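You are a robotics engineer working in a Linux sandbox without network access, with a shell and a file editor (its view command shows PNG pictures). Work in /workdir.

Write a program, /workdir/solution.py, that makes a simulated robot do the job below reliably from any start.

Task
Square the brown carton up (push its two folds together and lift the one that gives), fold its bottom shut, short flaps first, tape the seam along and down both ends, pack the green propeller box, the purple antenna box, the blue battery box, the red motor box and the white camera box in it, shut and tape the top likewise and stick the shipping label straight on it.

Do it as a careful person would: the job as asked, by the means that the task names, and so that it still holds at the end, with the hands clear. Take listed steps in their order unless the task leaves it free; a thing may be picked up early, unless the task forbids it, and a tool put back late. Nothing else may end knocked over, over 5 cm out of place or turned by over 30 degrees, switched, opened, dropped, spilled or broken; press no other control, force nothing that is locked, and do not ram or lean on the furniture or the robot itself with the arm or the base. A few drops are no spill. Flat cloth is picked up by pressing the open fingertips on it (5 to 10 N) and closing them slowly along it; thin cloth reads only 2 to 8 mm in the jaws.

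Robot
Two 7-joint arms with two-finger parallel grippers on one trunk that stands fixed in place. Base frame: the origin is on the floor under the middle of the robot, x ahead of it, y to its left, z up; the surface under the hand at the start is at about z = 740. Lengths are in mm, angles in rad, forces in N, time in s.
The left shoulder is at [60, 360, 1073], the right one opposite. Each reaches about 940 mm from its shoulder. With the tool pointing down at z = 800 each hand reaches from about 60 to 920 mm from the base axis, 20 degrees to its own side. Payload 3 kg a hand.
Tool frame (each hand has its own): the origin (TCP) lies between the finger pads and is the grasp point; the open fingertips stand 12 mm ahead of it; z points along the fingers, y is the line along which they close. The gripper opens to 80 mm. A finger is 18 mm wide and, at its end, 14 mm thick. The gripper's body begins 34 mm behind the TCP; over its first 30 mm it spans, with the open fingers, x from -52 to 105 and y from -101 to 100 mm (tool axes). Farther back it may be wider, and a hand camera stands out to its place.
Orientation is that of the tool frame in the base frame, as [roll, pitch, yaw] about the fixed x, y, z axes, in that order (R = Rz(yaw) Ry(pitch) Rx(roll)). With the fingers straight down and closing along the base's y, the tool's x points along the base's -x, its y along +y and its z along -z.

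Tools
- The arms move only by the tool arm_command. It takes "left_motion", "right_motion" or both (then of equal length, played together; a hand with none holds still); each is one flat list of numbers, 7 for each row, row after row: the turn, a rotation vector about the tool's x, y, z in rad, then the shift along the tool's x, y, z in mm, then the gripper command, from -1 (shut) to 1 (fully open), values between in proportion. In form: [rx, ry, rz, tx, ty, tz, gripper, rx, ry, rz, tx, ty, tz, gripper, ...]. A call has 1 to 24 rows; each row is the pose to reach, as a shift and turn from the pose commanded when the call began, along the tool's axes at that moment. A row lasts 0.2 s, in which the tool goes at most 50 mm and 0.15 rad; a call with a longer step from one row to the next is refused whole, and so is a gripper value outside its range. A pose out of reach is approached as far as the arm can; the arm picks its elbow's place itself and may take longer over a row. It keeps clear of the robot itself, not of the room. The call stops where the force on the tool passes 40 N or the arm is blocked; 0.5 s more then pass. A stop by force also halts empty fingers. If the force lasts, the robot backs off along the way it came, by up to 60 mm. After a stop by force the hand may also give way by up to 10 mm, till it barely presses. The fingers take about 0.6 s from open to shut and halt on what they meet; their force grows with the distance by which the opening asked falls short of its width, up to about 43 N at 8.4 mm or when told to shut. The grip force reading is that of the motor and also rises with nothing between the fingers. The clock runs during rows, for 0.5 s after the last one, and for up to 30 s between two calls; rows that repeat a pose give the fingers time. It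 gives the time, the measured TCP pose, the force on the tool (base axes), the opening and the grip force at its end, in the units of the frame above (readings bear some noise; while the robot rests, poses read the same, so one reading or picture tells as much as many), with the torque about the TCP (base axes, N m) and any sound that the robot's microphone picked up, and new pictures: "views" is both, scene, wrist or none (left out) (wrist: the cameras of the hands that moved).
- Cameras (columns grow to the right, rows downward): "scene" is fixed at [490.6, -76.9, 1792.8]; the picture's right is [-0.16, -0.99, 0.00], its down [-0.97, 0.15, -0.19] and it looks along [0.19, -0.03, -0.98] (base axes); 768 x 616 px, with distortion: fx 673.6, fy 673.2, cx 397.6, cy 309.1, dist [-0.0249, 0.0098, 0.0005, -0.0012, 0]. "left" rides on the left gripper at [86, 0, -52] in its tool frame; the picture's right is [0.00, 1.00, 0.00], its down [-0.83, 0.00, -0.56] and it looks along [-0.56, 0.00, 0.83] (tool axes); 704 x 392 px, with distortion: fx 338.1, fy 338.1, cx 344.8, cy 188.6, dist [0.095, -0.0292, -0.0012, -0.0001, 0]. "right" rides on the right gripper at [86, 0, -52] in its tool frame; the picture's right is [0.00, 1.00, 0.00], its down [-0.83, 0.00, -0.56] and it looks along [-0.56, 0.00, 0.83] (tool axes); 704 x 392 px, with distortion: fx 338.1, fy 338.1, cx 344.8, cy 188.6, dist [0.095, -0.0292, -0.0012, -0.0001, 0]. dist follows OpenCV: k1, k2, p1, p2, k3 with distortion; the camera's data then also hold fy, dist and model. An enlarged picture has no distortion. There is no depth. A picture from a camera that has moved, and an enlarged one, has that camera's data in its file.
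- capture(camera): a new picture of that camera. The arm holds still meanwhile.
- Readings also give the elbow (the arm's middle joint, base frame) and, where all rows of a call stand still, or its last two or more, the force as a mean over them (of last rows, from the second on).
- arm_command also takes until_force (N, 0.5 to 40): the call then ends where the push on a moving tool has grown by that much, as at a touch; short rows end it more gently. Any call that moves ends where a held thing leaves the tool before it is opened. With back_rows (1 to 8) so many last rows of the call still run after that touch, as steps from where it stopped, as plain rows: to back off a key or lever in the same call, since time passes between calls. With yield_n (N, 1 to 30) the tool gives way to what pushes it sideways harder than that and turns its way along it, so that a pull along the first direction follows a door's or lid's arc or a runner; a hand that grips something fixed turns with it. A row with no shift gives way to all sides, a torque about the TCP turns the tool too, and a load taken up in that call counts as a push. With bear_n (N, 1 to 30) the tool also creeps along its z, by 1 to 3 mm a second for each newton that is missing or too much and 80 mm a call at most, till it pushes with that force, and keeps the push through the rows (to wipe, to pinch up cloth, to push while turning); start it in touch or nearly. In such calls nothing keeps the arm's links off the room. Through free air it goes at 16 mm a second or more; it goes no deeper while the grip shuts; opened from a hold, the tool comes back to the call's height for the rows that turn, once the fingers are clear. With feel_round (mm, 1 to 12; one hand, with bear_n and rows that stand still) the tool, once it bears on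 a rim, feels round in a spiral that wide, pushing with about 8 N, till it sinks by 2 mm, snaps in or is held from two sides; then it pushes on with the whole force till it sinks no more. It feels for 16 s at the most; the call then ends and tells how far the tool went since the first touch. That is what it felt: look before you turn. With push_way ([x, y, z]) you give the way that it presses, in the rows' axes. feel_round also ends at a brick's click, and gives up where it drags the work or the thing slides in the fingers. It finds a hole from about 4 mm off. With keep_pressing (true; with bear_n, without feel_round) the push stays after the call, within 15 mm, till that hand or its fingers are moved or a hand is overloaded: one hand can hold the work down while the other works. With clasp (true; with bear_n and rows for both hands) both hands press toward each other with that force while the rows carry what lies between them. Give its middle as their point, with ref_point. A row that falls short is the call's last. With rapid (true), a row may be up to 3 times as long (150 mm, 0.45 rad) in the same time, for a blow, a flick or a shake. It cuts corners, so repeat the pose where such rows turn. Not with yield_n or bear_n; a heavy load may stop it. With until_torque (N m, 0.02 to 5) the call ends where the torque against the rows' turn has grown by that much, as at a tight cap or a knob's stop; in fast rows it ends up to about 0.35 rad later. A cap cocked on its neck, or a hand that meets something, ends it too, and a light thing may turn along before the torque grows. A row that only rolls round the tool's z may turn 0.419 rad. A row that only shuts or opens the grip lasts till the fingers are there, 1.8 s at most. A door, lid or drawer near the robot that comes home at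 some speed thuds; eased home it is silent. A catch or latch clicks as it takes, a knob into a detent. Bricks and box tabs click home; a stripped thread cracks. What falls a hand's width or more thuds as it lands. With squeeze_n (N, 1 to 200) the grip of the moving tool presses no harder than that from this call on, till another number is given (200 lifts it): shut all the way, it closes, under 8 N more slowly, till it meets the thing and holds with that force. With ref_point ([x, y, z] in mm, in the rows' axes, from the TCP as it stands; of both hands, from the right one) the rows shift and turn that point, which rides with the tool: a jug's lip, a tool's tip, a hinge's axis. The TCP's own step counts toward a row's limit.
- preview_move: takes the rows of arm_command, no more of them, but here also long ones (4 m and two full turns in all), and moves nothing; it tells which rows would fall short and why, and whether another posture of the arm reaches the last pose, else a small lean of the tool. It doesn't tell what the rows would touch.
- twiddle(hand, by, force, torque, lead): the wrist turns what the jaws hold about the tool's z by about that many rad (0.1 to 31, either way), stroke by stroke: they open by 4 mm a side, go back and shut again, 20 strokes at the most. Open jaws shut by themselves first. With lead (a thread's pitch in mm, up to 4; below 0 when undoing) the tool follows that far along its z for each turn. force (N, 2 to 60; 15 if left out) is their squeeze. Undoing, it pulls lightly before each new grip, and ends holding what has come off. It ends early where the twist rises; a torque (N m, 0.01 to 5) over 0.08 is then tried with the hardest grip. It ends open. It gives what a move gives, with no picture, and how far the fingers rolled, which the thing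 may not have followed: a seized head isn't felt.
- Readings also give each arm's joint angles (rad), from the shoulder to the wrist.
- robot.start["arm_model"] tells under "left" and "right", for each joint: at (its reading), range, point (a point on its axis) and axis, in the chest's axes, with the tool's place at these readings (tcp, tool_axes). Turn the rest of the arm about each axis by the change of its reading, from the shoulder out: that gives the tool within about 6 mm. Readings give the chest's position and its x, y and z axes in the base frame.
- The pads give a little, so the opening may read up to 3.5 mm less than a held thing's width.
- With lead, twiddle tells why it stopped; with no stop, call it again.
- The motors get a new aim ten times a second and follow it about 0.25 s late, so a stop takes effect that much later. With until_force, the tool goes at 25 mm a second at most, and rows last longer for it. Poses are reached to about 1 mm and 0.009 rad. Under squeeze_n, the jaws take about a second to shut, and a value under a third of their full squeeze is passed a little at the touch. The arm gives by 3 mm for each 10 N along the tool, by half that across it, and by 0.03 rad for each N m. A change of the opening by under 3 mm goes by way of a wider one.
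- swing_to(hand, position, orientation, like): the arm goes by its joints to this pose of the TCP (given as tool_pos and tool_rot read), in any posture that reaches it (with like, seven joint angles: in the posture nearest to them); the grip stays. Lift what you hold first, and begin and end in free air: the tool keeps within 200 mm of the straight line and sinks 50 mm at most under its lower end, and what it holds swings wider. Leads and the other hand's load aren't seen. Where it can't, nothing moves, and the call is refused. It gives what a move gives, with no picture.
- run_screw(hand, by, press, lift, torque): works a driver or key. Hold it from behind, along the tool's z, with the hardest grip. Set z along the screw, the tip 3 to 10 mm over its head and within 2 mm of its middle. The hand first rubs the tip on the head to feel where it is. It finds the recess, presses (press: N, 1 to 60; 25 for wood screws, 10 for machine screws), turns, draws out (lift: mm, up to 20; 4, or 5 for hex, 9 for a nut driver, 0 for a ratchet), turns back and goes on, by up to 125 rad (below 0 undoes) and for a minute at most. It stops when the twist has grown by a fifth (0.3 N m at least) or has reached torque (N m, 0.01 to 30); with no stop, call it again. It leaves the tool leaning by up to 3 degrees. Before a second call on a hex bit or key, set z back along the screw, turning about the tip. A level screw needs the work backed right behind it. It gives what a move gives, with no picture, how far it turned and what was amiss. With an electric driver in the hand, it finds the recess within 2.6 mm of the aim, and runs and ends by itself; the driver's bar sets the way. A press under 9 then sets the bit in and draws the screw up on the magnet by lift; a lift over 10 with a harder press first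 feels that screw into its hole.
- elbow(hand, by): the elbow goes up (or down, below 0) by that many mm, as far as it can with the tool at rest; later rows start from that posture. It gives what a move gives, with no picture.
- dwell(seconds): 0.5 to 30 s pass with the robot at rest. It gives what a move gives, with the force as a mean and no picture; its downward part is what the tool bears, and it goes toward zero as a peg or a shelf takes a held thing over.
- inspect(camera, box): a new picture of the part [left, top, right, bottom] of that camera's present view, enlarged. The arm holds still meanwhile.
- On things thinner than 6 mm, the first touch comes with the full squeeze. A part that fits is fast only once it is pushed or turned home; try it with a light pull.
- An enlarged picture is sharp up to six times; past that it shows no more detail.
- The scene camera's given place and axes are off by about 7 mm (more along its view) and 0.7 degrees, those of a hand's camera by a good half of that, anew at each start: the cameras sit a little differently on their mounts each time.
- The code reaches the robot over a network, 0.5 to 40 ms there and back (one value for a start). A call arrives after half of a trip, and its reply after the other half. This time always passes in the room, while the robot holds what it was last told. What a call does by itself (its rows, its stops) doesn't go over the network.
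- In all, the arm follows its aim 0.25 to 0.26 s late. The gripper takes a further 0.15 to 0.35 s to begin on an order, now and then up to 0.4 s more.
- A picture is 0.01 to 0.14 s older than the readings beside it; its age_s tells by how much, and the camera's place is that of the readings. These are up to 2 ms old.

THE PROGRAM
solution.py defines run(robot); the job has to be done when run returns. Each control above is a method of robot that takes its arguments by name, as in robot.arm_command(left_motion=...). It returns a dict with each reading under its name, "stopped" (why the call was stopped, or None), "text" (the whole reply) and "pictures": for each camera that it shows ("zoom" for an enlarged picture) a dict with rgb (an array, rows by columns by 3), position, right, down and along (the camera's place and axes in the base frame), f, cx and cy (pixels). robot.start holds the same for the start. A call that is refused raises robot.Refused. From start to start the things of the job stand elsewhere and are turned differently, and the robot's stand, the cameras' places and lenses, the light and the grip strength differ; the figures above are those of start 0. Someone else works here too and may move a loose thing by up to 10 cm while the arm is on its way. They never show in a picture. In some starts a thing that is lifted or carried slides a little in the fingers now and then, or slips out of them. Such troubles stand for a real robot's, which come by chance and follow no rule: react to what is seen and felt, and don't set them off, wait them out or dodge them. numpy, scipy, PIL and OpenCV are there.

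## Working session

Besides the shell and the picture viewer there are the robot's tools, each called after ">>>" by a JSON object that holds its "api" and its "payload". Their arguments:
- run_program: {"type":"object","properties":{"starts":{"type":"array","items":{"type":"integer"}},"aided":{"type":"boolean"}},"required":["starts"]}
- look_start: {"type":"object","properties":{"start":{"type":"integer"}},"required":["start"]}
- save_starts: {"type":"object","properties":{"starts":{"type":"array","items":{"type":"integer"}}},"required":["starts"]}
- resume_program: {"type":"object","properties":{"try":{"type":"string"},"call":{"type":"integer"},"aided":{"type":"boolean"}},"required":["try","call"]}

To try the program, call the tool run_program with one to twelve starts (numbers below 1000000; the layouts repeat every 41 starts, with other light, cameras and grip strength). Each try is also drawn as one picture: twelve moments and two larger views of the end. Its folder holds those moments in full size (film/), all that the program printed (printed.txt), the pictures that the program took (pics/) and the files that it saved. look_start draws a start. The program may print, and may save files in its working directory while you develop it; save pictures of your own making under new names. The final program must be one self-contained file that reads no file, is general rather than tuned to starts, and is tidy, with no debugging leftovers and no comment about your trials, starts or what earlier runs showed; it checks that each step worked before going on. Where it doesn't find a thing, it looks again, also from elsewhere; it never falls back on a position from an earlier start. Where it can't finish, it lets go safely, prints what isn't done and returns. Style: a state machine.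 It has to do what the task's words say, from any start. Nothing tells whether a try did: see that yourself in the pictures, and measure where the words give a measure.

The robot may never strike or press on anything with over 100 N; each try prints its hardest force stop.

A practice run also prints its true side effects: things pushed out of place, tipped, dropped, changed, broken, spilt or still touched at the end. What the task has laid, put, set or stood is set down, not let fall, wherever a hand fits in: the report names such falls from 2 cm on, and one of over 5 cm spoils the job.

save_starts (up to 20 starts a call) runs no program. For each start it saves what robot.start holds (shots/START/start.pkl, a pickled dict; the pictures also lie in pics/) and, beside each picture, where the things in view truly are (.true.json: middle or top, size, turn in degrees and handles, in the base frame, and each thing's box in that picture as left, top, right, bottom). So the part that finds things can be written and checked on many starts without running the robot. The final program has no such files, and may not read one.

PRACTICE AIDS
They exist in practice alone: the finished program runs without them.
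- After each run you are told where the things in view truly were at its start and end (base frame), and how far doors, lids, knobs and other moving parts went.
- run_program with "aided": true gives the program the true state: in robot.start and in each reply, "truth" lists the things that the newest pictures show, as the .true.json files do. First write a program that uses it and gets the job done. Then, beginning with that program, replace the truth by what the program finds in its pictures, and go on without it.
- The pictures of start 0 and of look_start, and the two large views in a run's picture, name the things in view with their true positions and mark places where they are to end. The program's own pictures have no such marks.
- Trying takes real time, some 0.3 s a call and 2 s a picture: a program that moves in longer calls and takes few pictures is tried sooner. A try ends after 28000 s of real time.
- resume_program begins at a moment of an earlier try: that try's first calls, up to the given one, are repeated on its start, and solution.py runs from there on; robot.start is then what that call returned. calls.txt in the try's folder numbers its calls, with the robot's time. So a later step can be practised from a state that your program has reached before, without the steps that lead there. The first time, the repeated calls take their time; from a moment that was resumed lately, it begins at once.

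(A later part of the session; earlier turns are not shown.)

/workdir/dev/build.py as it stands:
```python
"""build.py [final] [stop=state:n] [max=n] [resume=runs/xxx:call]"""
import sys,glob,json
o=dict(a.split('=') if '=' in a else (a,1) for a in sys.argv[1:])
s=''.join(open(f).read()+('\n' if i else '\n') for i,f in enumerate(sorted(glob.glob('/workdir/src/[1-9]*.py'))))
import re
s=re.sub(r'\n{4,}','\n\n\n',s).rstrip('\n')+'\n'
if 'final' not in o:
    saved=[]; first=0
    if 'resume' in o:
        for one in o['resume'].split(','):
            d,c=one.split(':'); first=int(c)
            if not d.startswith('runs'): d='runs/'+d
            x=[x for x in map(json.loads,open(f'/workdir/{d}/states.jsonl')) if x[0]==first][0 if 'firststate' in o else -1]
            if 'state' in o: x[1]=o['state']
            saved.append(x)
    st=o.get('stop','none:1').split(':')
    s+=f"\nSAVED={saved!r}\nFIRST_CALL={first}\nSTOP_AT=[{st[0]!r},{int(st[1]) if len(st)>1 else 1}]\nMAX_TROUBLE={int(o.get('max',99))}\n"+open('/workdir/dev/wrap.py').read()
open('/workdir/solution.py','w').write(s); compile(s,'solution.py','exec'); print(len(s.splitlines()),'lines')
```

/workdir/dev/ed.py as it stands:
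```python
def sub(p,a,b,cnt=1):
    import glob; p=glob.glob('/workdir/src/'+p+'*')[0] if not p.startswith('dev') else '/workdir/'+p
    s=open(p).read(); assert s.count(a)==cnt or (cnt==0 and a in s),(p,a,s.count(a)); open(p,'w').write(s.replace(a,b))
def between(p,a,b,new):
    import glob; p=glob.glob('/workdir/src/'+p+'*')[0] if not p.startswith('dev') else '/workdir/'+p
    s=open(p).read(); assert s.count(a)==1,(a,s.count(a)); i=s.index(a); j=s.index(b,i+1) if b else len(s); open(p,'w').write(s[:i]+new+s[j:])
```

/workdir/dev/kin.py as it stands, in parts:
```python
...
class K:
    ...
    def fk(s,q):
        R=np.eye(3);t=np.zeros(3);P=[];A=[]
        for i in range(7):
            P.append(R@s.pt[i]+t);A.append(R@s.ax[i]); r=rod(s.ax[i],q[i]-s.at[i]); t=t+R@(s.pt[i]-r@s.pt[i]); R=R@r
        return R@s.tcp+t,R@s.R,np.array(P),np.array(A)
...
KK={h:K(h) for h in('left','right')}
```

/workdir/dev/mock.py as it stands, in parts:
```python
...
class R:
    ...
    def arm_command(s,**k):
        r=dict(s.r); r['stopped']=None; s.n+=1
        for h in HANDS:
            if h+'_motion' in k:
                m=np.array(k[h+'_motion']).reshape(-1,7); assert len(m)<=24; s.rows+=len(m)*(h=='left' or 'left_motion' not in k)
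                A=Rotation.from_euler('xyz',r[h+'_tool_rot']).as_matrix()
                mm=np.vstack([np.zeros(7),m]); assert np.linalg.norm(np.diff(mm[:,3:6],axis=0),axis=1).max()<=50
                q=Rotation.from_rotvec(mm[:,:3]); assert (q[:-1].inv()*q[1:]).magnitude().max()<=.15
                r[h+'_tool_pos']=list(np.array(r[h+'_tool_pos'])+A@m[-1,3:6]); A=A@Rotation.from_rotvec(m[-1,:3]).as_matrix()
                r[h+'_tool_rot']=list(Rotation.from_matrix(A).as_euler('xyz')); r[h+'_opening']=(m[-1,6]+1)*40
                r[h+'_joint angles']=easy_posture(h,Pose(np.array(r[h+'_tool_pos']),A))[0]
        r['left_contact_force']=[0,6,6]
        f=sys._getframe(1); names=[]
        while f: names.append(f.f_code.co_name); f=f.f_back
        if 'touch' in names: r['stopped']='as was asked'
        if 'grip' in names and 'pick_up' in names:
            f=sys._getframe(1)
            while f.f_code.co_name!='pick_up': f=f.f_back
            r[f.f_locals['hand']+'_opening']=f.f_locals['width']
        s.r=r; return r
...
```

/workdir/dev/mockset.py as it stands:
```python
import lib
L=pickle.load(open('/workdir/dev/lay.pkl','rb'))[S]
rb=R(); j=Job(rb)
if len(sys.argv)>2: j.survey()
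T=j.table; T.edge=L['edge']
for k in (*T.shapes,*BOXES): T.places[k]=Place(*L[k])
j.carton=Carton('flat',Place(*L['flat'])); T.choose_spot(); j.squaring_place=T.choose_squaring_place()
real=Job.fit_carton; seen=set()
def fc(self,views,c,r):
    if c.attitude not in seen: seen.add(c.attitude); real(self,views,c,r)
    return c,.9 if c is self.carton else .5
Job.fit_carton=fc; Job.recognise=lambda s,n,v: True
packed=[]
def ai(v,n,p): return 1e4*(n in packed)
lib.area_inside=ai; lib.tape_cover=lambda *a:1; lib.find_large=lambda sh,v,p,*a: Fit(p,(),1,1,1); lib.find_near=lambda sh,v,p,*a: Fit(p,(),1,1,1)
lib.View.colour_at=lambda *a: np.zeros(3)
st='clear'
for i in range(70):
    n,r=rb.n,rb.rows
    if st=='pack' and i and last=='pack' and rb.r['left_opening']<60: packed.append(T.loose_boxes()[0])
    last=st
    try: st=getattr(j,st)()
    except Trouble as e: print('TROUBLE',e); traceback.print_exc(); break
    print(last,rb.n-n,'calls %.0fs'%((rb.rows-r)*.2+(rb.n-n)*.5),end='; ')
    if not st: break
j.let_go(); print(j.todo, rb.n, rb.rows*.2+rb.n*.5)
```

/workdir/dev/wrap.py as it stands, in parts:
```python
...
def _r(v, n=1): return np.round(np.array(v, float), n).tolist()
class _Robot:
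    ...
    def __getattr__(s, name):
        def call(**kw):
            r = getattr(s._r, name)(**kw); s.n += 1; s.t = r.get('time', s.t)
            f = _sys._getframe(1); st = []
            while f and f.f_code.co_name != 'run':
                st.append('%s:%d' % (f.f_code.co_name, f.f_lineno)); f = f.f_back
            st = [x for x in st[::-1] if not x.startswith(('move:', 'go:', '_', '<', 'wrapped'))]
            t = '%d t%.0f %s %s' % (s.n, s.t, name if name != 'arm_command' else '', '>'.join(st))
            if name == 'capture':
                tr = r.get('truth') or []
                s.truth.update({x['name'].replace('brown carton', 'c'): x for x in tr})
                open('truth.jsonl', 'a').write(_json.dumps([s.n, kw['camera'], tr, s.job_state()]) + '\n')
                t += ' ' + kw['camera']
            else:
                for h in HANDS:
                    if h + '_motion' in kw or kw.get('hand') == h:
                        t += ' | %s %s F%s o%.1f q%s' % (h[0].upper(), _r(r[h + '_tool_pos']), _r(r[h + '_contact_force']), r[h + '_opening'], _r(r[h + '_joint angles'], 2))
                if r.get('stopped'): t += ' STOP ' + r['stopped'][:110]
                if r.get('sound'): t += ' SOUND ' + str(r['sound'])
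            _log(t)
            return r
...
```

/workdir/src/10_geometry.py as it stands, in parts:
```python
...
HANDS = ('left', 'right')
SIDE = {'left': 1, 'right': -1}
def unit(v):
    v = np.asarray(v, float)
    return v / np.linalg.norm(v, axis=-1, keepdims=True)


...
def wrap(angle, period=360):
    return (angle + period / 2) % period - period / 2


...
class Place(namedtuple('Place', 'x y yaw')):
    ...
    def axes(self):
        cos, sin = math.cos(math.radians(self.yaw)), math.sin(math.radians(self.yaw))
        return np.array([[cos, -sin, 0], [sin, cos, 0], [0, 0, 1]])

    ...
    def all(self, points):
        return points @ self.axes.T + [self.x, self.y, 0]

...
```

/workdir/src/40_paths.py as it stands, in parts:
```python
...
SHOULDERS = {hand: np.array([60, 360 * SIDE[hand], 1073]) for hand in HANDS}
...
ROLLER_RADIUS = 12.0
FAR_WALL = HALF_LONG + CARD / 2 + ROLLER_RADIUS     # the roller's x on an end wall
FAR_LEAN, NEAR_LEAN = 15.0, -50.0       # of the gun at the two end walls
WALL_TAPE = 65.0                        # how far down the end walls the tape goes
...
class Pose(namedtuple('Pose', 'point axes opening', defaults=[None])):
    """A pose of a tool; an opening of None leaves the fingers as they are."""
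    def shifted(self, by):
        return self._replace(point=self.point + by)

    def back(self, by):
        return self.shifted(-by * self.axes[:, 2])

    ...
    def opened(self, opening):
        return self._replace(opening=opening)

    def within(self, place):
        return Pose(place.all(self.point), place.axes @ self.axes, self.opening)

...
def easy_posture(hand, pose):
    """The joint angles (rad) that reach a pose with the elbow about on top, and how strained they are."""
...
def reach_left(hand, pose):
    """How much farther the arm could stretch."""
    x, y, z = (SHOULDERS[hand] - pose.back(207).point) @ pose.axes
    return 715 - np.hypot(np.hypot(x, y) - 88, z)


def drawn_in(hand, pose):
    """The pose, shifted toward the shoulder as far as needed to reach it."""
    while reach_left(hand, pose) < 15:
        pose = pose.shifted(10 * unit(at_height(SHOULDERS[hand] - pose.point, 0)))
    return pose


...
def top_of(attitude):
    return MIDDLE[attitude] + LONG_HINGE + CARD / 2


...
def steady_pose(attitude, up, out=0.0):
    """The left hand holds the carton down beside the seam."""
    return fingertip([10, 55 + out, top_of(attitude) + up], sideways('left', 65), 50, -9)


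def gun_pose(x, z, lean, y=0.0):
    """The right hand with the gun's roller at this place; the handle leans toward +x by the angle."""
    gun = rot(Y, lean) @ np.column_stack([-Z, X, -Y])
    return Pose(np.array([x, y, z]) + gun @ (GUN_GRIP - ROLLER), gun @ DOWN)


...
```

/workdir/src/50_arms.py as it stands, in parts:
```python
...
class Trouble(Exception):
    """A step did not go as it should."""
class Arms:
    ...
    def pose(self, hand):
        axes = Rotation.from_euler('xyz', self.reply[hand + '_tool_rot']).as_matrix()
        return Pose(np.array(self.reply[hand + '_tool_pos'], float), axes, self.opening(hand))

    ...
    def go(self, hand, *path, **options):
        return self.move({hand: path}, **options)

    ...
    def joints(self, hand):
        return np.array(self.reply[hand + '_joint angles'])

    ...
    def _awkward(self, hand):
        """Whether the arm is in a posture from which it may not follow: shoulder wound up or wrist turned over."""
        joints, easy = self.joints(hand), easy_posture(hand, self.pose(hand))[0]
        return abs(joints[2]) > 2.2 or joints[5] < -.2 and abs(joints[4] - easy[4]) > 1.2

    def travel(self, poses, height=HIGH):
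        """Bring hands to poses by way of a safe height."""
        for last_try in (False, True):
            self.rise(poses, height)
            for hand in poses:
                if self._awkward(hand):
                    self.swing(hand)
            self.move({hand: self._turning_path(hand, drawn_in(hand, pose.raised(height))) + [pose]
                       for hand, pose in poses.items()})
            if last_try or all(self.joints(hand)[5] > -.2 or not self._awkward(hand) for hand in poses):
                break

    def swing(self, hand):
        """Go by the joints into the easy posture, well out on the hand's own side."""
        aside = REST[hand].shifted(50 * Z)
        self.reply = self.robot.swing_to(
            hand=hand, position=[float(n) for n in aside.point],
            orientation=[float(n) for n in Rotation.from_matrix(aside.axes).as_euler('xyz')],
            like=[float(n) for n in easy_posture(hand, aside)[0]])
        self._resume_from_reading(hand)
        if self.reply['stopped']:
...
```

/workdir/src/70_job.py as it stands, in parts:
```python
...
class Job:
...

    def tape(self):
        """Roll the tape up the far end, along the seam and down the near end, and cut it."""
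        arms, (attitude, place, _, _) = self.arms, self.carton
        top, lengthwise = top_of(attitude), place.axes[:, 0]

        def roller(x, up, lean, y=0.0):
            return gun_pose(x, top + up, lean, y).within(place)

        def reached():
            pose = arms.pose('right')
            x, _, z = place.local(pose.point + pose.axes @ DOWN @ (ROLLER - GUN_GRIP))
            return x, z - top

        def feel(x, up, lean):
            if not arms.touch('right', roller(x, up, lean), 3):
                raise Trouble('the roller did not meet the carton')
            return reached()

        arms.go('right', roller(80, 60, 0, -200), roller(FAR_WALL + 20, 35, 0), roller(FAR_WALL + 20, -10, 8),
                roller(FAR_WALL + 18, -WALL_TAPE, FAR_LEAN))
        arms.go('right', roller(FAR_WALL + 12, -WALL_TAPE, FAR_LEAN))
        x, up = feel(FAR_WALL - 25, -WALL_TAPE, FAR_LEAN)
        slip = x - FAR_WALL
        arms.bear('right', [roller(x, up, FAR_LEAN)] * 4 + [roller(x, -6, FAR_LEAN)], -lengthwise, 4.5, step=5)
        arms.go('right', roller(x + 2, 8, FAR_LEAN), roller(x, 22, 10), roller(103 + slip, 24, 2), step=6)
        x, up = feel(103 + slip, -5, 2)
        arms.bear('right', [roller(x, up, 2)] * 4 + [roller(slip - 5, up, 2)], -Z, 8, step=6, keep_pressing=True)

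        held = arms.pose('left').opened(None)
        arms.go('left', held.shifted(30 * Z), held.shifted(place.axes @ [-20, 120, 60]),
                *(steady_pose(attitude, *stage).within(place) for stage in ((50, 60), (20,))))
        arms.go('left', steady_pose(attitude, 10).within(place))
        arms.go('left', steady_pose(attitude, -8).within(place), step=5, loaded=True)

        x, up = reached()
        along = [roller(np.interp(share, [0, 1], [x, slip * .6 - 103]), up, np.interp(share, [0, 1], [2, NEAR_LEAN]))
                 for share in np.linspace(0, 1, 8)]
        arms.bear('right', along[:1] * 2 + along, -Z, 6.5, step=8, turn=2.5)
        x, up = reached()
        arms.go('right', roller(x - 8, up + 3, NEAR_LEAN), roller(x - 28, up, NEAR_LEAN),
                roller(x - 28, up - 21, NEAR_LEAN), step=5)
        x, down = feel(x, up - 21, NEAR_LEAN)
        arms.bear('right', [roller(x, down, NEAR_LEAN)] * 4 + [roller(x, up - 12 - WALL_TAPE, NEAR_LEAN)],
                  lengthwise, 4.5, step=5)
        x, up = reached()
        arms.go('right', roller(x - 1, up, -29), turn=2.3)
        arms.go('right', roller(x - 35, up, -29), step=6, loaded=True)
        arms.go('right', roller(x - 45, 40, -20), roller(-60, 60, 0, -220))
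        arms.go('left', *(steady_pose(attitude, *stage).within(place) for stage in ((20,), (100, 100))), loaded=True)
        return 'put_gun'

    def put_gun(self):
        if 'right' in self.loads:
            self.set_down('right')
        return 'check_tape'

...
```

```bash
cd /workdir; export OMP_NUM_THREADS=1; cat > dev/elb.py <<'EOF'
import sys,re
exec(open('/workdir/dev/kin.py').read())
for run in sys.argv[1:]:
    out={'L':[],'R':[]}
    for l in open(f'/workdir/runs/{run}/log.txt'):
        if l.startswith('STATE'): 
            for h in out: out[h].append('@'+l.split()[1][:6])
        for h,q in re.findall(r'\| ([LR]) .*? q(\[[^]]*\])',l):
            t,R,P,A=KK['left' if h=='L' else 'right'].fk(eval(q)); s=1 if h=='L' else -1
            S=np.array([60,360*s,1073.]); w=P[5]-S; n=np.array([-w[1],w[0],0]); n/=np.linalg.norm(n)
            out[h].append(int(-s*(P[3]-S)@n))
    for h in out:
        r=[];cur=[]
        for x in out[h]+['@']:
            if isinstance(x,str):
                if cur: r.append('%d..%d'%(min(cur),max(cur)))
                cur=[]; r.append(x)
            else: cur.append(x)
        print(run,h,' '.join(r))
EOF
python dev/elb.py 052_start10 052_start0 052_start3
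```

```text
052_start10 L @survey -24..2 @clear @slide -27..4 @slide 0..4 @square -220..3 @assess -85..-52 @stand -20..0 @assess 0..23 @fold_s -19..38 @turn -8..4 @turn @fold_l -39..13 @fold_l -73..14 @fold_l -36..39 @take_g @tape -29..26 @put_gu @check_ -43..32 @fold_l -38..47 @take_g @tape @
052_start10 R @survey -12..17 @clear @slide -121..28 @slide -129..-113 @square -125..91 @assess -78..-61 @stand 0..73 @assess -10..40 @fold_s -83..27 @turn -132..23 @turn @fold_l -141..106 @fold_l -163..120 @fold_l -27..143 @take_g -15..-1 @tape -45..14 @put_gu -11..-10 @check_ -3..30 @fold_l -13..37 @take_g -7..9 @tape 0..0 @
052_start0 L @survey -17..5 @clear -8..6 @clear @slide -20..0 @slide 0..1 @square -109..1 @assess 31..41 @stand -86..-10 @assess 28..98 @fold_s -63..120 @turn 34..48 @turn @fold_l -75..64 @take_g @tape -69..18 @fold_l -54..34 @take_g @tape -50..-3 @fold_l -34..16 @take_g @tape @
052_start0 R @survey -8..6 @clear -27..-27 @clear @slide -20..14 @slide -23..-21 @square -23..7 @assess 0..15 @stand -2..4 @assess -4..-1 @fold_s -8..3 @turn -26..3 @turn @fold_l 18..24 @take_g 19..45 @tape -7..4 @fold_l -10..7 @take_g -4..12 @tape -6..4 @fold_l -11..5 @take_g -5..11 @tape 1..1 @
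052_start3 L @survey -11..2 @clear -25..8 @clear -46..48 @clear @slide -20..71 @slide 4..13 @square -233..11 @assess -132..-74 @stand -40..0 @assess 7..18 @fold_s -34..11 @turn 2..5 @turn @fold_l -38..11 @take_g @tape -44..28 @fold_l -55..22 @take_g @tape -52..-4 @fold_l -53..137 @
052_start3 R @survey -43..16 @clear -26..-26 @clear @clear @slide -42..64 @slide 24..28 @square -32..46 @assess 79..113 @stand -64..4 @assess -44..-8 @fold_s -23..44 @turn -14..54 @turn @fold_l -23..-13 @take_g -13..2 @tape -33..9 @fold_l -18..8 @take_g -8..0 @tape -25..4 @fold_l -2..2 @
```

```bash
cd /workdir; cat > /tmp/e.py <<'EOF'
exec(open('dev/ed.py').read())
between('70',"    def tape(self):","    def put_gun(self):",'''    def tape(self):
        """Roll the tape up the far end, along the seam and down the near end, and cut it."""
        arms, (attitude, place, _, _) = self.arms, self.carton
        lengthwise = place.axes[:, 0]

        def roller(x, up, lean, y=0.0):
            return gun_pose(x, top_of(attitude) + up, lean, y).within(place)

        def roll(stages, way, force, give, depth):
            """Go through some stages, as deep along a way as gives a force. Gives that depth."""
            for stage in stages:
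                for _ in range(8):
                    arms.go('right', *[roller(*stage).shifted(way * depth)] * 3, step=8, turn=3.5, loaded=True)
                    push = (weight - arms.force('right')) @ way
                    depth += np.clip((force - push) * give, -2.5, 2.5)
                    if push > force * .65:
                        break
                else:
                    raise Trouble('the roller does not meet the carton')
            return depth

        arms.go('right', drawn_in('right', roller(50, 60, 0, -150)), roller(FAR_WALL + 20, 35, 0),
                roller(FAR_WALL + 20, -10, 5), roller(FAR_WALL + 16, -WALL_TAPE, FAR_LEAN))
        arms.go('right', *[roller(FAR_WALL + 10, -WALL_TAPE, FAR_LEAN)] * 4)
        weight = arms.force('right')
        wall = roll([(FAR_WALL, up, FAR_LEAN) for up in (-WALL_TAPE, -36, -10)], -lengthwise, 5, 1, 2)
        slip = 5 - wall
        arms.go('right', roller(FAR_WALL - wall, 0, FAR_LEAN), roller(FAR_WALL - wall - 2, 8, 7),
                roller(105 + slip, 9, 2), step=5, loaded=True)
        top = roll([(x + slip, ROLLER_RADIUS, 2) for x in (101, 70, 38, 5)], -Z, 9, .4, 3)

        held = arms.pose('left').opened(None)
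        arms.go('left', held.shifted(30 * Z), held.shifted(place.axes @ [-20, 120, 60]),
                *(steady_pose(attitude, *stage).within(place) for stage in ((50, 60), (20,))))
        arms.go('left', steady_pose(attitude, 10).within(place))
        arms.go('left', steady_pose(attitude, -9).within(place), step=5, loaded=True)

        for x, lean, force in ((-25, -14, 8), (-50, -28, 7), (-76, -40, 6), (-102, NEAR_LEAN, 5.5)):
            top = roll([(x + slip, ROLLER_RADIUS, lean)], -Z, force, .5, top)
        arms.go('right', *(roller(x + slip, ROLLER_RADIUS - top - down, NEAR_LEAN)
                           for x, down in ((-115, -1), (-131, 0), (-131, 20))), step=5, loaded=True)
        wall = roll([(-FAR_WALL, up, NEAR_LEAN) for up in (-15, -40, -WALL_TAPE)], lengthwise, 4.5, 1, slip - 1)
        arms.go('right', *[roller(wall - 2 - FAR_WALL, -WALL_TAPE, CUTTING_LEAN)] * 3, turn=2.3, loaded=True)
        arms.go('right', roller(-FAR_WALL - 30, -WALL_TAPE, CUTTING_LEAN), step=6, loaded=True)
        arms.go('right', roller(-FAR_WALL - 40, 40, -20), roller(-60, 60, 0, -220))
        arms.go('left', *(steady_pose(attitude, *stage).within(place) for stage in ((20,), (100, 100))), loaded=True)
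        return 'put_gun'

''')
sub('40',"FAR_LEAN, NEAR_LEAN = 15.0, -50.0       # of the gun at the two end walls","FAR_LEAN, NEAR_LEAN = 10.0, -50.0       # of the gun at the two end walls\nCUTTING_LEAN = -29.0                    # brings the blade to the near wall")
sub('50',"""            if last_try or all(self.joints(hand)[5] > -.2 or not self._awkward(hand) for hand in poses):
                break
""","""            if last_try or all(self.joints(hand)[5] > -.2 or not self._awkward(hand) for hand in poses):
                break
        for hand in poses:
            self._raise_elbow(hand)

    def _raise_elbow(self, hand):
        \"\"\"An elbow that has sunk inward would be in the other arm's way.\"\"\"
        inward = SIDE[hand] * unit(np.cross(self.pose(hand).back(207).point - SHOULDERS[hand], Z))
        if (self.reply[hand + '_elbow'] - SHOULDERS[hand]) @ inward > 60:
            self.reply = self.robot.elbow(hand=hand, by=150)
""")
sub('dev/wrap.py',"""                if r.get('stopped'):""","""                    elif np.linalg.norm(r[h + '_contact_force']) > 3.5: t += ' | (%s F%s)' % (h[0], _r(r[h + '_contact_force'], 0))
                if any(w in r['text'] for w in ('short', 'reach', 'clear of')) or name == 'elbow': t += ' TEXT ' + r['text'][:330].replace('\\n', ' ')
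                if r.get('stopped'):""")
EOF
python /tmp/e.py; python - <<'EOF'
s=open('/workdir/dev/mock.py').read()
s=s.replace("""                r[h+'_tool_pos']=list(""","""                ps=[Pose(np.array(r[h+'_tool_pos'])+A@x[3:6],A@Rotation.from_rotvec(x[:3]).as_matrix()) for x in m]
                worst=min(reach_left(h,p) for p in ps); st=max(easy_posture(h,p)[1] for p in ps[::3])
                if worst<3 or st>.3:
                    f=sys._getframe(1); nm=[]
                    while f: nm.append('%s:%d'%(f.f_code.co_name,f.f_lineno)); f=f.f_back
                    print('\\n  REACH',h,'%.0f strain %.2f'%(worst,st),'>'.join(x for x in nm[::-1] if not x.startswith(('<','move:','go:'))))
                r[h+'_tool_pos']=list(""")
s=s.replace("        if 'touch' in names:","""        r['right_contact_force']=[0,0,0]
        if 'roll' in names:
            f=sys._getframe(1)
            while f.f_code.co_name!='roll': f=f.f_back
            r['right_contact_force']=list(-f.f_locals['way']*f.f_locals['force'])
        for h in HANDS: r[h+'_elbow']=list(SHOULDERS[h]+300*Z)
        if 'touch' in names:""")
open('/workdir/dev/mock.py','w').write(s)
EOF
export OMP_NUM_THREADS=1; nproc; for s in 0 10; do python dev/mock.py $s | grep -a "REACH\|TROUBLE\|Error\|^\[" | cut -c1-150; done
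```

```text
1
  REACH left 349 strain 0.35 flip:504>carry:193>both:188
  REACH left 329 strain 0.34 flip:504>carry:194>both:188
  REACH left 337 strain 0.61 flip:504>carry:200>both:188
  REACH left 317 strain 0.57 flip:504>carry:200>both:188
  REACH left 314 strain 0.43 flip:504>carry:201>both:188
  REACH left 325 strain 0.43 flip:504>carry:203>both:188
  REACH left 389 strain 0.35 assess:331>locate_carton:85>pictures_from:61>travel:58>travel:133>rise:109
  REACH left 164 strain 0.35 tape:463
  REACH left 307 strain 0.36 tape:465
  REACH left 300 strain 0.38 tape:466
  REACH left 310 strain 0.35 tape:476
  REACH left 349 strain 0.35 flip:504>carry:193>both:188
  REACH left 329 strain 0.34 flip:504>carry:194>both:188
  REACH left 337 strain 0.61 flip:504>carry:200>both:188
  REACH left 317 strain 0.57 flip:504>carry:200>both:188
  REACH left 314 strain 0.43 flip:504>carry:201>both:188
  REACH left 325 strain 0.43 flip:504>carry:203>both:188
  REACH left 389 strain 0.35 assess:331>locate_carton:85>pictures_from:61>travel:58>travel:133>rise:109
  REACH left 164 strain 0.35 tape:463
  REACH left 307 strain 0.36 tape:465
  REACH left 300 strain 0.38 tape:466
  REACH left 310 strain 0.35 tape:476/workdir/src/50_arms.py:86: UserWarning: Gimbal lock detected. Setting third angle to zero since it is not possible to uniquely determine all angles.
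  return self.move({hand: path}, **options)
/workdir/src/50_arms.py:86: UserWarning: Gimbal lock detected. Setting third angle to zero since it is not possible to uniquely determine all angles.
  return self.move({hand: path}, **options)
```

```bash
cd /workdir; export OMP_NUM_THREADS=1; sed -i 's/if worst<3 or st>.3:/if worst<3 or st>.9:/' dev/mock.py; python dev/build.py max=1; (for s in $(seq 0 40); do echo "L $s"; python dev/mock.py $s 2>&1 | grep -a "REACH\|TROUBLE\|Error" | cut -c1-150; done > /tmp/mock_all.txt 2>&1 &)
```

```text
2162 lines
```

>>> {"api": "run_program", "payload": {"starts": [3,10,17,0], "aided": true}}

```text
start 3: the program ran to its end; ended at 367 s after 188 calls; force stops 0; side effects: none; picture: runs/053_start3/film.png
truly, at the start (base frame, mm): brown carton middle [554.0, -208.0, 742.0], turned -163.0 degrees; green propeller box middle [689.0, -13.0, 752.0], turned -123.0 degrees; brown carton inside top [541.0, -166.0, 818.0], turned -163.0 degrees; purple antenna box middle [620.0, 94.0, 753.0], turned -82.0 degrees; blue battery box middle [452.0, -12.0, 756.0], turned 142.0 degrees; red motor box middle [441.0, 89.0, 757.0], turned 71.0 degrees; white camera box middle [520.0, 91.0, 756.0], turned 57.0 degrees; shipping label middle [804.0, 6.0, 815.0], turned -77.0 degrees; folded orange t-shirt middle [635.0, 303.0, 792.0], turned -90.0 degrees; folded orange t-shirt middle [635.0, 298.0, 771.0], turned -89.0 degrees; folded orange t-shirt middle [635.0, 303.0, 750.0], turned -91.0 degrees; brown carton back wall middle [411.0, -252.0, 751.0], turned to 178.0 degrees (shut 90.0, open 0.0); brown carton back bottom flap middle [385.0, -167.0, 751.0], turned to 0.0 degrees (shut 90.0, open 0.0); brown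 carton back top flap middle [437.0, -337.0, 751.0], turned to 0.0 degrees (shut 90.0, open 0.0); brown carton left wall middle [583.0, -200.0, 748.0], turned to 2.0 degrees (shut 90.0, open 0.0); brown carton front bottom flap middle [528.0, -123.0, 742.0], turned to 0.0 degrees (shut 90.0, open 0.0)
truly, at the end (base frame, mm): brown carton middle [517.0, -115.0, 792.0], turned 33.0 degrees; green propeller box middle [689.0, -13.0, 752.0], turned -123.0 degrees; brown carton inside top [558.0, -180.0, 748.0], turned 33.0 degrees; purple antenna box middle [620.0, 94.0, 753.0], turned -82.0 degrees; blue battery box middle [327.0, 108.0, 756.0], turned 135.0 degrees; red motor box middle [406.0, 184.0, 757.0], turned 45.0 degrees; white camera box middle [520.0, 91.0, 756.0], turned 57.0 degrees; shipping label middle [804.0, 6.0, 815.0], turned -77.0 degrees; brown carton front top flap middle [517.0, -116.0, 881.0], turned to 1.4 degrees (shut 90.0, open 0.0); brown carton left top flap middle [472.0, -236.0, 877.0], turned to 0.1 degrees (shut 90.0, open 0.0); brown carton back top flap middle [606.0, -240.0, 881.0], turned to 0.5 degrees (shut 90.0, open 0.0); brown carton left wall middle [472.0, -236.0, 792.0], turned to 87.4 degrees (shut 90.0, open 0.0); brown carton right top flap middle [651.0, -119.0, 877.0], turned to -0.1 degrees (shut 90.0, open 0.0); brown carton front bottom flap middle [537.0, -147.0, 742.0], turned to 90.3 degrees (shut 90.0, open 0.0); brown carton left bottom flap middle [503.0, -214.0, 746.0], turned to 91.3 degrees (shut 90.0, open 0.0); brown carton back wall middle [606.0, -240.0, 792.0], turned to 92.6 degrees (shut 90.0, open 0.0)
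truly, parts that move: brown carton back wall turns from 90 (shut) to 0 (open) degrees: 178 at the start, 76.1 to 178 on the way, 92.6 at the end; brown carton back bottom flap turns from 90 (shut) to 0 (open) degrees: 0 at the start, -0.2 to 90.4 on the way, 90.3 at the end; brown carton back top flap turns from 90 (shut) to 0 (open) degrees: 0 at the start, 0 to 2.7 on the way, 0.5 at the end; brown carton left wall turns from 90 (shut) to 0 (open) degrees: 2 at the start, 2 to 103.9 on the way, 87.4 at the end; brown carton front bottom flap turns from 90 (shut) to 0 (open) degrees: 0 at the start, 0 to 90.4 on the way, 90.3 at the end; brown carton left top flap turns from 90 (shut) to 0 (open) degrees: 0 at the start, 0 to 0.1 on the way, 0.1 at the end; brown carton front top flap turns from 90 (shut) to 0 (open) degrees: 0 at the start, -2.6 to 1.4 on the way, 1.4 at the end; brown carton right top flap turns from 90 (shut) to 0 (open) degrees: -0 at the start, -0.1 to -0 on the way, -0.1 at the end
flip: the left hand fell 101 mm short
while letting go: the left hand fell 168 mm short
dev stop: assess the left hand fell 163 mm short call 188
end t 367 calls 188

start 10: the program ran to its end; ended at 860 s after 451 calls; force stops 0; side effects: green propeller box was let fall 2 cm into its place; purple antenna box was let fall 2 cm into its place; picture: runs/053_start10/film.png
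truly, at the start (base frame, mm): brown carton middle [606.0, -146.0, 742.0], turned -83.0 degrees; green propeller box middle [439.0, 158.0, 752.0], turned -68.0 degrees; brown carton inside top [562.0, -151.0, 818.0], turned -83.0 degrees; purple antenna box middle [574.0, 217.0, 753.0], turned 83.0 degrees; blue battery box middle [684.0, 34.0, 756.0], turned 32.0 degrees; red motor box middle [686.0, 132.0, 757.0], turned 99.0 degrees; white camera box middle [535.0, 108.0, 756.0], turned 104.0 degrees; shipping label middle [799.0, 154.0, 815.0], turned -75.0 degrees; folded orange t-shirt middle [685.0, 403.0, 792.0], turned -90.0 degrees; folded orange t-shirt middle [685.0, 398.0, 771.0], turned -89.0 degrees; folded orange t-shirt middle [685.0, 404.0, 750.0], turned -91.0 degrees; brown carton back bottom flap middle [536.0, -305.0, 751.0], turned to 0.0 degrees (shut 90.0, open 0.0); brown carton front bottom flap middle [518.0, -156.0, 742.0], turned to 0.0 degrees (shut 90.0, open 0.0); brown carton left bottom flap middle [519.0, -126.0, 748.0], turned to 0.0 degrees (shut 90.0, open 0.0); label feeder middle [831.0, 163.0, 777.0], turned -75.0 degrees; brown carton right bottom flap middle [543.0, -335.0, 744.0], turned to -0.0 degrees (shut 90.0, open 0.0)
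truly, at the end (base frame, mm): brown carton middle [453.0, -44.0, 792.0], turned 35.0 degrees; white camera box middle [535.0, 108.0, 756.0], turned 104.0 degrees; shipping label middle [478.0, -76.0, 845.0], turned -55.0 degrees; folded orange t-shirt middle [685.0, 403.0, 792.0], turned -90.0 degrees; folded orange t-shirt middle [685.0, 398.0, 771.0], turned -89.0 degrees; red tape gun middle [682.0, -514.0, 769.0], turned 9.0 degrees; folded orange t-shirt middle [685.0, 404.0, 750.0], turned -91.0 degrees
truly, parts that move: brown carton back bottom flap turns from 90 (shut) to 0 (open) degrees: 0 at the start, -0.2 to 90.4 on the way, 90 at the end; brown carton front bottom flap turns from 90 (shut) to 0 (open) degrees: 0 at the start, 0 to 90.4 on the way, 90 at the end; brown carton left bottom flap turns from 90 (shut) to 0 (open) degrees: 0 at the start, 0 to 172 on the way, 89.7 at the end; brown carton right bottom flap turns from 90 (shut) to 0 (open) degrees: -0 at the start, -0 to 172 on the way, 89.7 at the end; brown carton back wall turns from 90 (shut) to 0 (open) degrees: 178 at the start, 75.9 to 178 on the way, 92.6 at the end; brown carton right wall turns from 90 (shut) to 0 (open) degrees: 2 at the start, 2 to 104.1 on the way, 87.4 at the end; brown carton back top flap turns from 90 (shut) to 0 (open) degrees: 0 at the start, -89.4 to 90.3 on the way, 90.2 at the end; brown carton right top flap turns from 90 (shut) to 0 (open) degrees: -0 at the start, -0 to 91.2 on the way, 89.9 at the end
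tape: the roller does not meet the carton
The job is done.
end t 860 calls 451

start 17: the program ran to its end; ended at 285 s after 158 calls; force stops 0; side effects: order back bottom is still touched; order front bottom is still touched; order gun is still touched; picture: runs/053_start17/film.png
truly, at the start (base frame, mm): brown carton middle [580.0, -109.0, 742.0], turned -110.0 degrees; green propeller box middle [504.0, 88.0, 752.0], turned -18.0 degrees; brown carton inside top [538.0, -93.0, 818.0], turned -110.0 degrees; purple antenna box middle [589.0, 206.0, 753.0], turned -1.0 degrees; blue battery box middle [767.0, 91.0, 756.0], turned -18.0 degrees; red motor box middle [648.0, 109.0, 757.0], turned -122.0 degrees; white camera box middle [525.0, 191.0, 756.0], turned 155.0 degrees; shipping label middle [841.0, 127.0, 815.0], turned -92.0 degrees; brown carton front top flap middle [664.0, -139.0, 742.0], turned to 0.0 degrees (shut 90.0, open 0.0); brown carton left top flap middle [670.0, -110.0, 748.0], turned to 0.0 degrees (shut 90.0, open 0.0); brown carton back top flap middle [612.0, -280.0, 751.0], turned to 0.0 degrees (shut 90.0, open 0.0); folded orange t-shirt middle [685.0, 403.0, 792.0], turned -90.0 degrees; brown carton left wall middle [591.0, -80.0, 748.0], turned to 2.0 degrees (shut 90.0, open 0.0); brown carton back wall middle [528.0, -249.0, 751.0], turned to 178.0 degrees (shut 90.0, open 0.0); folded orange t-shirt middle [685.0, 398.0, 771.0], turned -89.0 degrees; folded orange t-shirt middle [685.0, 404.0, 750.0], turned -91.0 degrees
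truly, at the end (base frame, mm): brown carton middle [473.0, -45.0, 866.0], turned -150.0 degrees; green propeller box middle [412.0, 137.0, 752.0], turned -1.0 degrees; brown carton inside top [512.0, -111.0, 911.0], turned -150.0 degrees; purple antenna box middle [589.0, 206.0, 753.0], turned -1.0 degrees; blue battery box middle [767.0, 91.0, 756.0], turned -18.0 degrees; red motor box middle [648.0, 109.0, 757.0], turned -122.0 degrees; white camera box middle [525.0, 196.0, 756.0], turned 153.0 degrees; shipping label middle [841.0, 127.0, 815.0], turned -92.0 degrees; brown carton right bottom flap middle [450.0, -149.0, 911.0], turned to 93.7 degrees (shut 90.0, open 0.0); red tape gun middle [770.0, -424.0, 1066.0], turned -4.0 degrees; brown carton back bottom flap middle [526.0, -148.0, 918.0], turned to 89.3 degrees (shut 90.0, open 0.0); brown carton front bottom flap middle [492.0, -78.0, 917.0], turned to 90.1 degrees (shut 90.0, open 0.0); brown carton back wall middle [545.0, -181.0, 866.0], turned to 92.6 degrees (shut 90.0, open 0.0); brown carton left bottom flap middle [568.0, -77.0, 912.0], turned to 92.2 degrees (shut 90.0, open 0.0); brown carton back top flap middle [544.0, -180.0, 778.0], turned to 2.1 degrees (shut 90.0, open 0.0); brown carton front top flap middle [473.0, -44.0, 778.0], turned to -0.9 degrees (shut 90.0, open 0.0)
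truly, parts that move: brown carton front top flap turns from 90 (shut) to 0 (open) degrees: 0 at the start, -1 to 0.2 on the way, -0.9 at the end; brown carton left top flap turns from 90 (shut) to 0 (open) degrees: 0 at the start, 0 to 0 on the way, 0 at the end; brown carton back top flap turns from 90 (shut) to 0 (open) degrees: 0 at the start, 0 to 2.2 on the way, 2.1 at the end; brown carton left wall turns from 90 (shut) to 0 (open) degrees: 2 at the start, 2 to 105.3 on the way, 87.4 at the end; brown carton back wall turns from 90 (shut) to 0 (open) degrees: 178 at the start, 74.7 to 178 on the way, 92.6 at the end; brown carton right wall turns from 90 (shut) to 0 (open) degrees: 2 at the start, 2 to 105.3 on the way, 87.4 at the end; brown carton right top flap turns from 90 (shut) to 0 (open) degrees: -0 at the start, -0 to -0 on the way, -0 at the end; brown carton back bottom flap turns from 90 (shut) to 0 (open) degrees: 0 at the start, -0.2 to 90.4 on the way, 89.3 at the end
tape: the right hand fell 438 mm short
dev stop: tape the right hand fell 438 mm short call 158
end t 285 calls 158

start 0: the program ran to its end; ended at 834 s after 431 calls; force stops 0; side effects: none; picture: runs/053_start0/film.png
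truly, at the start (base frame, mm): brown carton middle [650.0, -162.0, 742.0], turned -128.0 degrees; green propeller box middle [511.0, 104.0, 752.0], turned -103.0 degrees; brown carton inside top [615.0, -135.0, 818.0], turned -128.0 degrees; purple antenna box middle [674.0, 130.0, 753.0], turned -96.0 degrees; blue battery box middle [669.0, 35.0, 756.0], turned 96.0 degrees; red motor box middle [537.0, 28.0, 757.0], turned -108.0 degrees; white camera box middle [785.0, 22.0, 756.0], turned -177.0 degrees; shipping label middle [879.0, 70.0, 815.0], turned -98.0 degrees; brown carton back wall middle [559.0, -281.0, 751.0], turned to 178.0 degrees (shut 90.0, open 0.0); brown carton back bottom flap middle [488.0, -226.0, 751.0], turned to 0.0 degrees (shut 90.0, open 0.0); brown carton back top flap middle [629.0, -335.0, 751.0], turned to 0.0 degrees (shut 90.0, open 0.0); brown carton front bottom flap middle [580.0, -108.0, 742.0], turned to 0.0 degrees (shut 90.0, open 0.0); brown carton left wall middle [669.0, -138.0, 748.0], turned to 2.0 degrees (shut 90.0, open 0.0); brown carton left bottom flap middle [601.0, -86.0, 748.0], turned to 0.0 degrees (shut 90.0, open 0.0); brown carton front top flap middle [721.0, -216.0, 742.0], turned to 0.0 degrees (shut 90.0, open 0.0); brown carton left top flap middle [736.0, -190.0, 748.0], turned to 0.0 degrees (shut 90.0, open 0.0)
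truly, at the end (base frame, mm): brown carton middle [462.0, -58.0, 792.0], turned 32.0 degrees; red motor box middle [534.0, 190.0, 757.0], turned -90.0 degrees; white camera box middle [785.0, 22.0, 756.0], turned -177.0 degrees; shipping label middle [486.0, -89.0, 845.0], turned -58.0 degrees; folded orange t-shirt middle [735.0, 353.0, 792.0], turned -90.0 degrees; red tape gun middle [684.0, -534.0, 769.0], turned 8.0 degrees; folded orange t-shirt middle [735.0, 348.0, 771.0], turned -89.0 degrees; folded orange t-shirt middle [735.0, 354.0, 750.0], turned -91.0 degrees
truly, parts that move: brown carton back wall turns from 90 (shut) to 0 (open) degrees: 178 at the start, 74.8 to 178 on the way, 92.6 at the end; brown carton back bottom flap turns from 90 (shut) to 0 (open) degrees: 0 at the start, -0.2 to 90.4 on the way, 90 at the end; brown carton back top flap turns from 90 (shut) to 0 (open) degrees: 0 at the start, -90.3 to 90.3 on the way, 90.2 at the end; brown carton front bottom flap turns from 90 (shut) to 0 (open) degrees: 0 at the start, 0 to 90.4 on the way, 90 at the end; brown carton left wall turns from 90 (shut) to 0 (open) degrees: 2 at the start, 2 to 105.2 on the way, 87.4 at the end; brown carton left bottom flap turns from 90 (shut) to 0 (open) degrees: 0 at the start, 0 to 172 on the way, 89.7 at the end; brown carton front top flap turns from 90 (shut) to 0 (open) degrees: 0 at the start, -92 to 90.3 on the way, 90.2 at the end; brown carton left top flap turns from 90 (shut) to 0 (open) degrees: 0 at the start, 0 to 90 on the way, 89.9 at the end
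spread: the left hand fell 28 mm short
while letting go: the left hand fell 44 mm short
The job is done.
end t 834 calls 431
```

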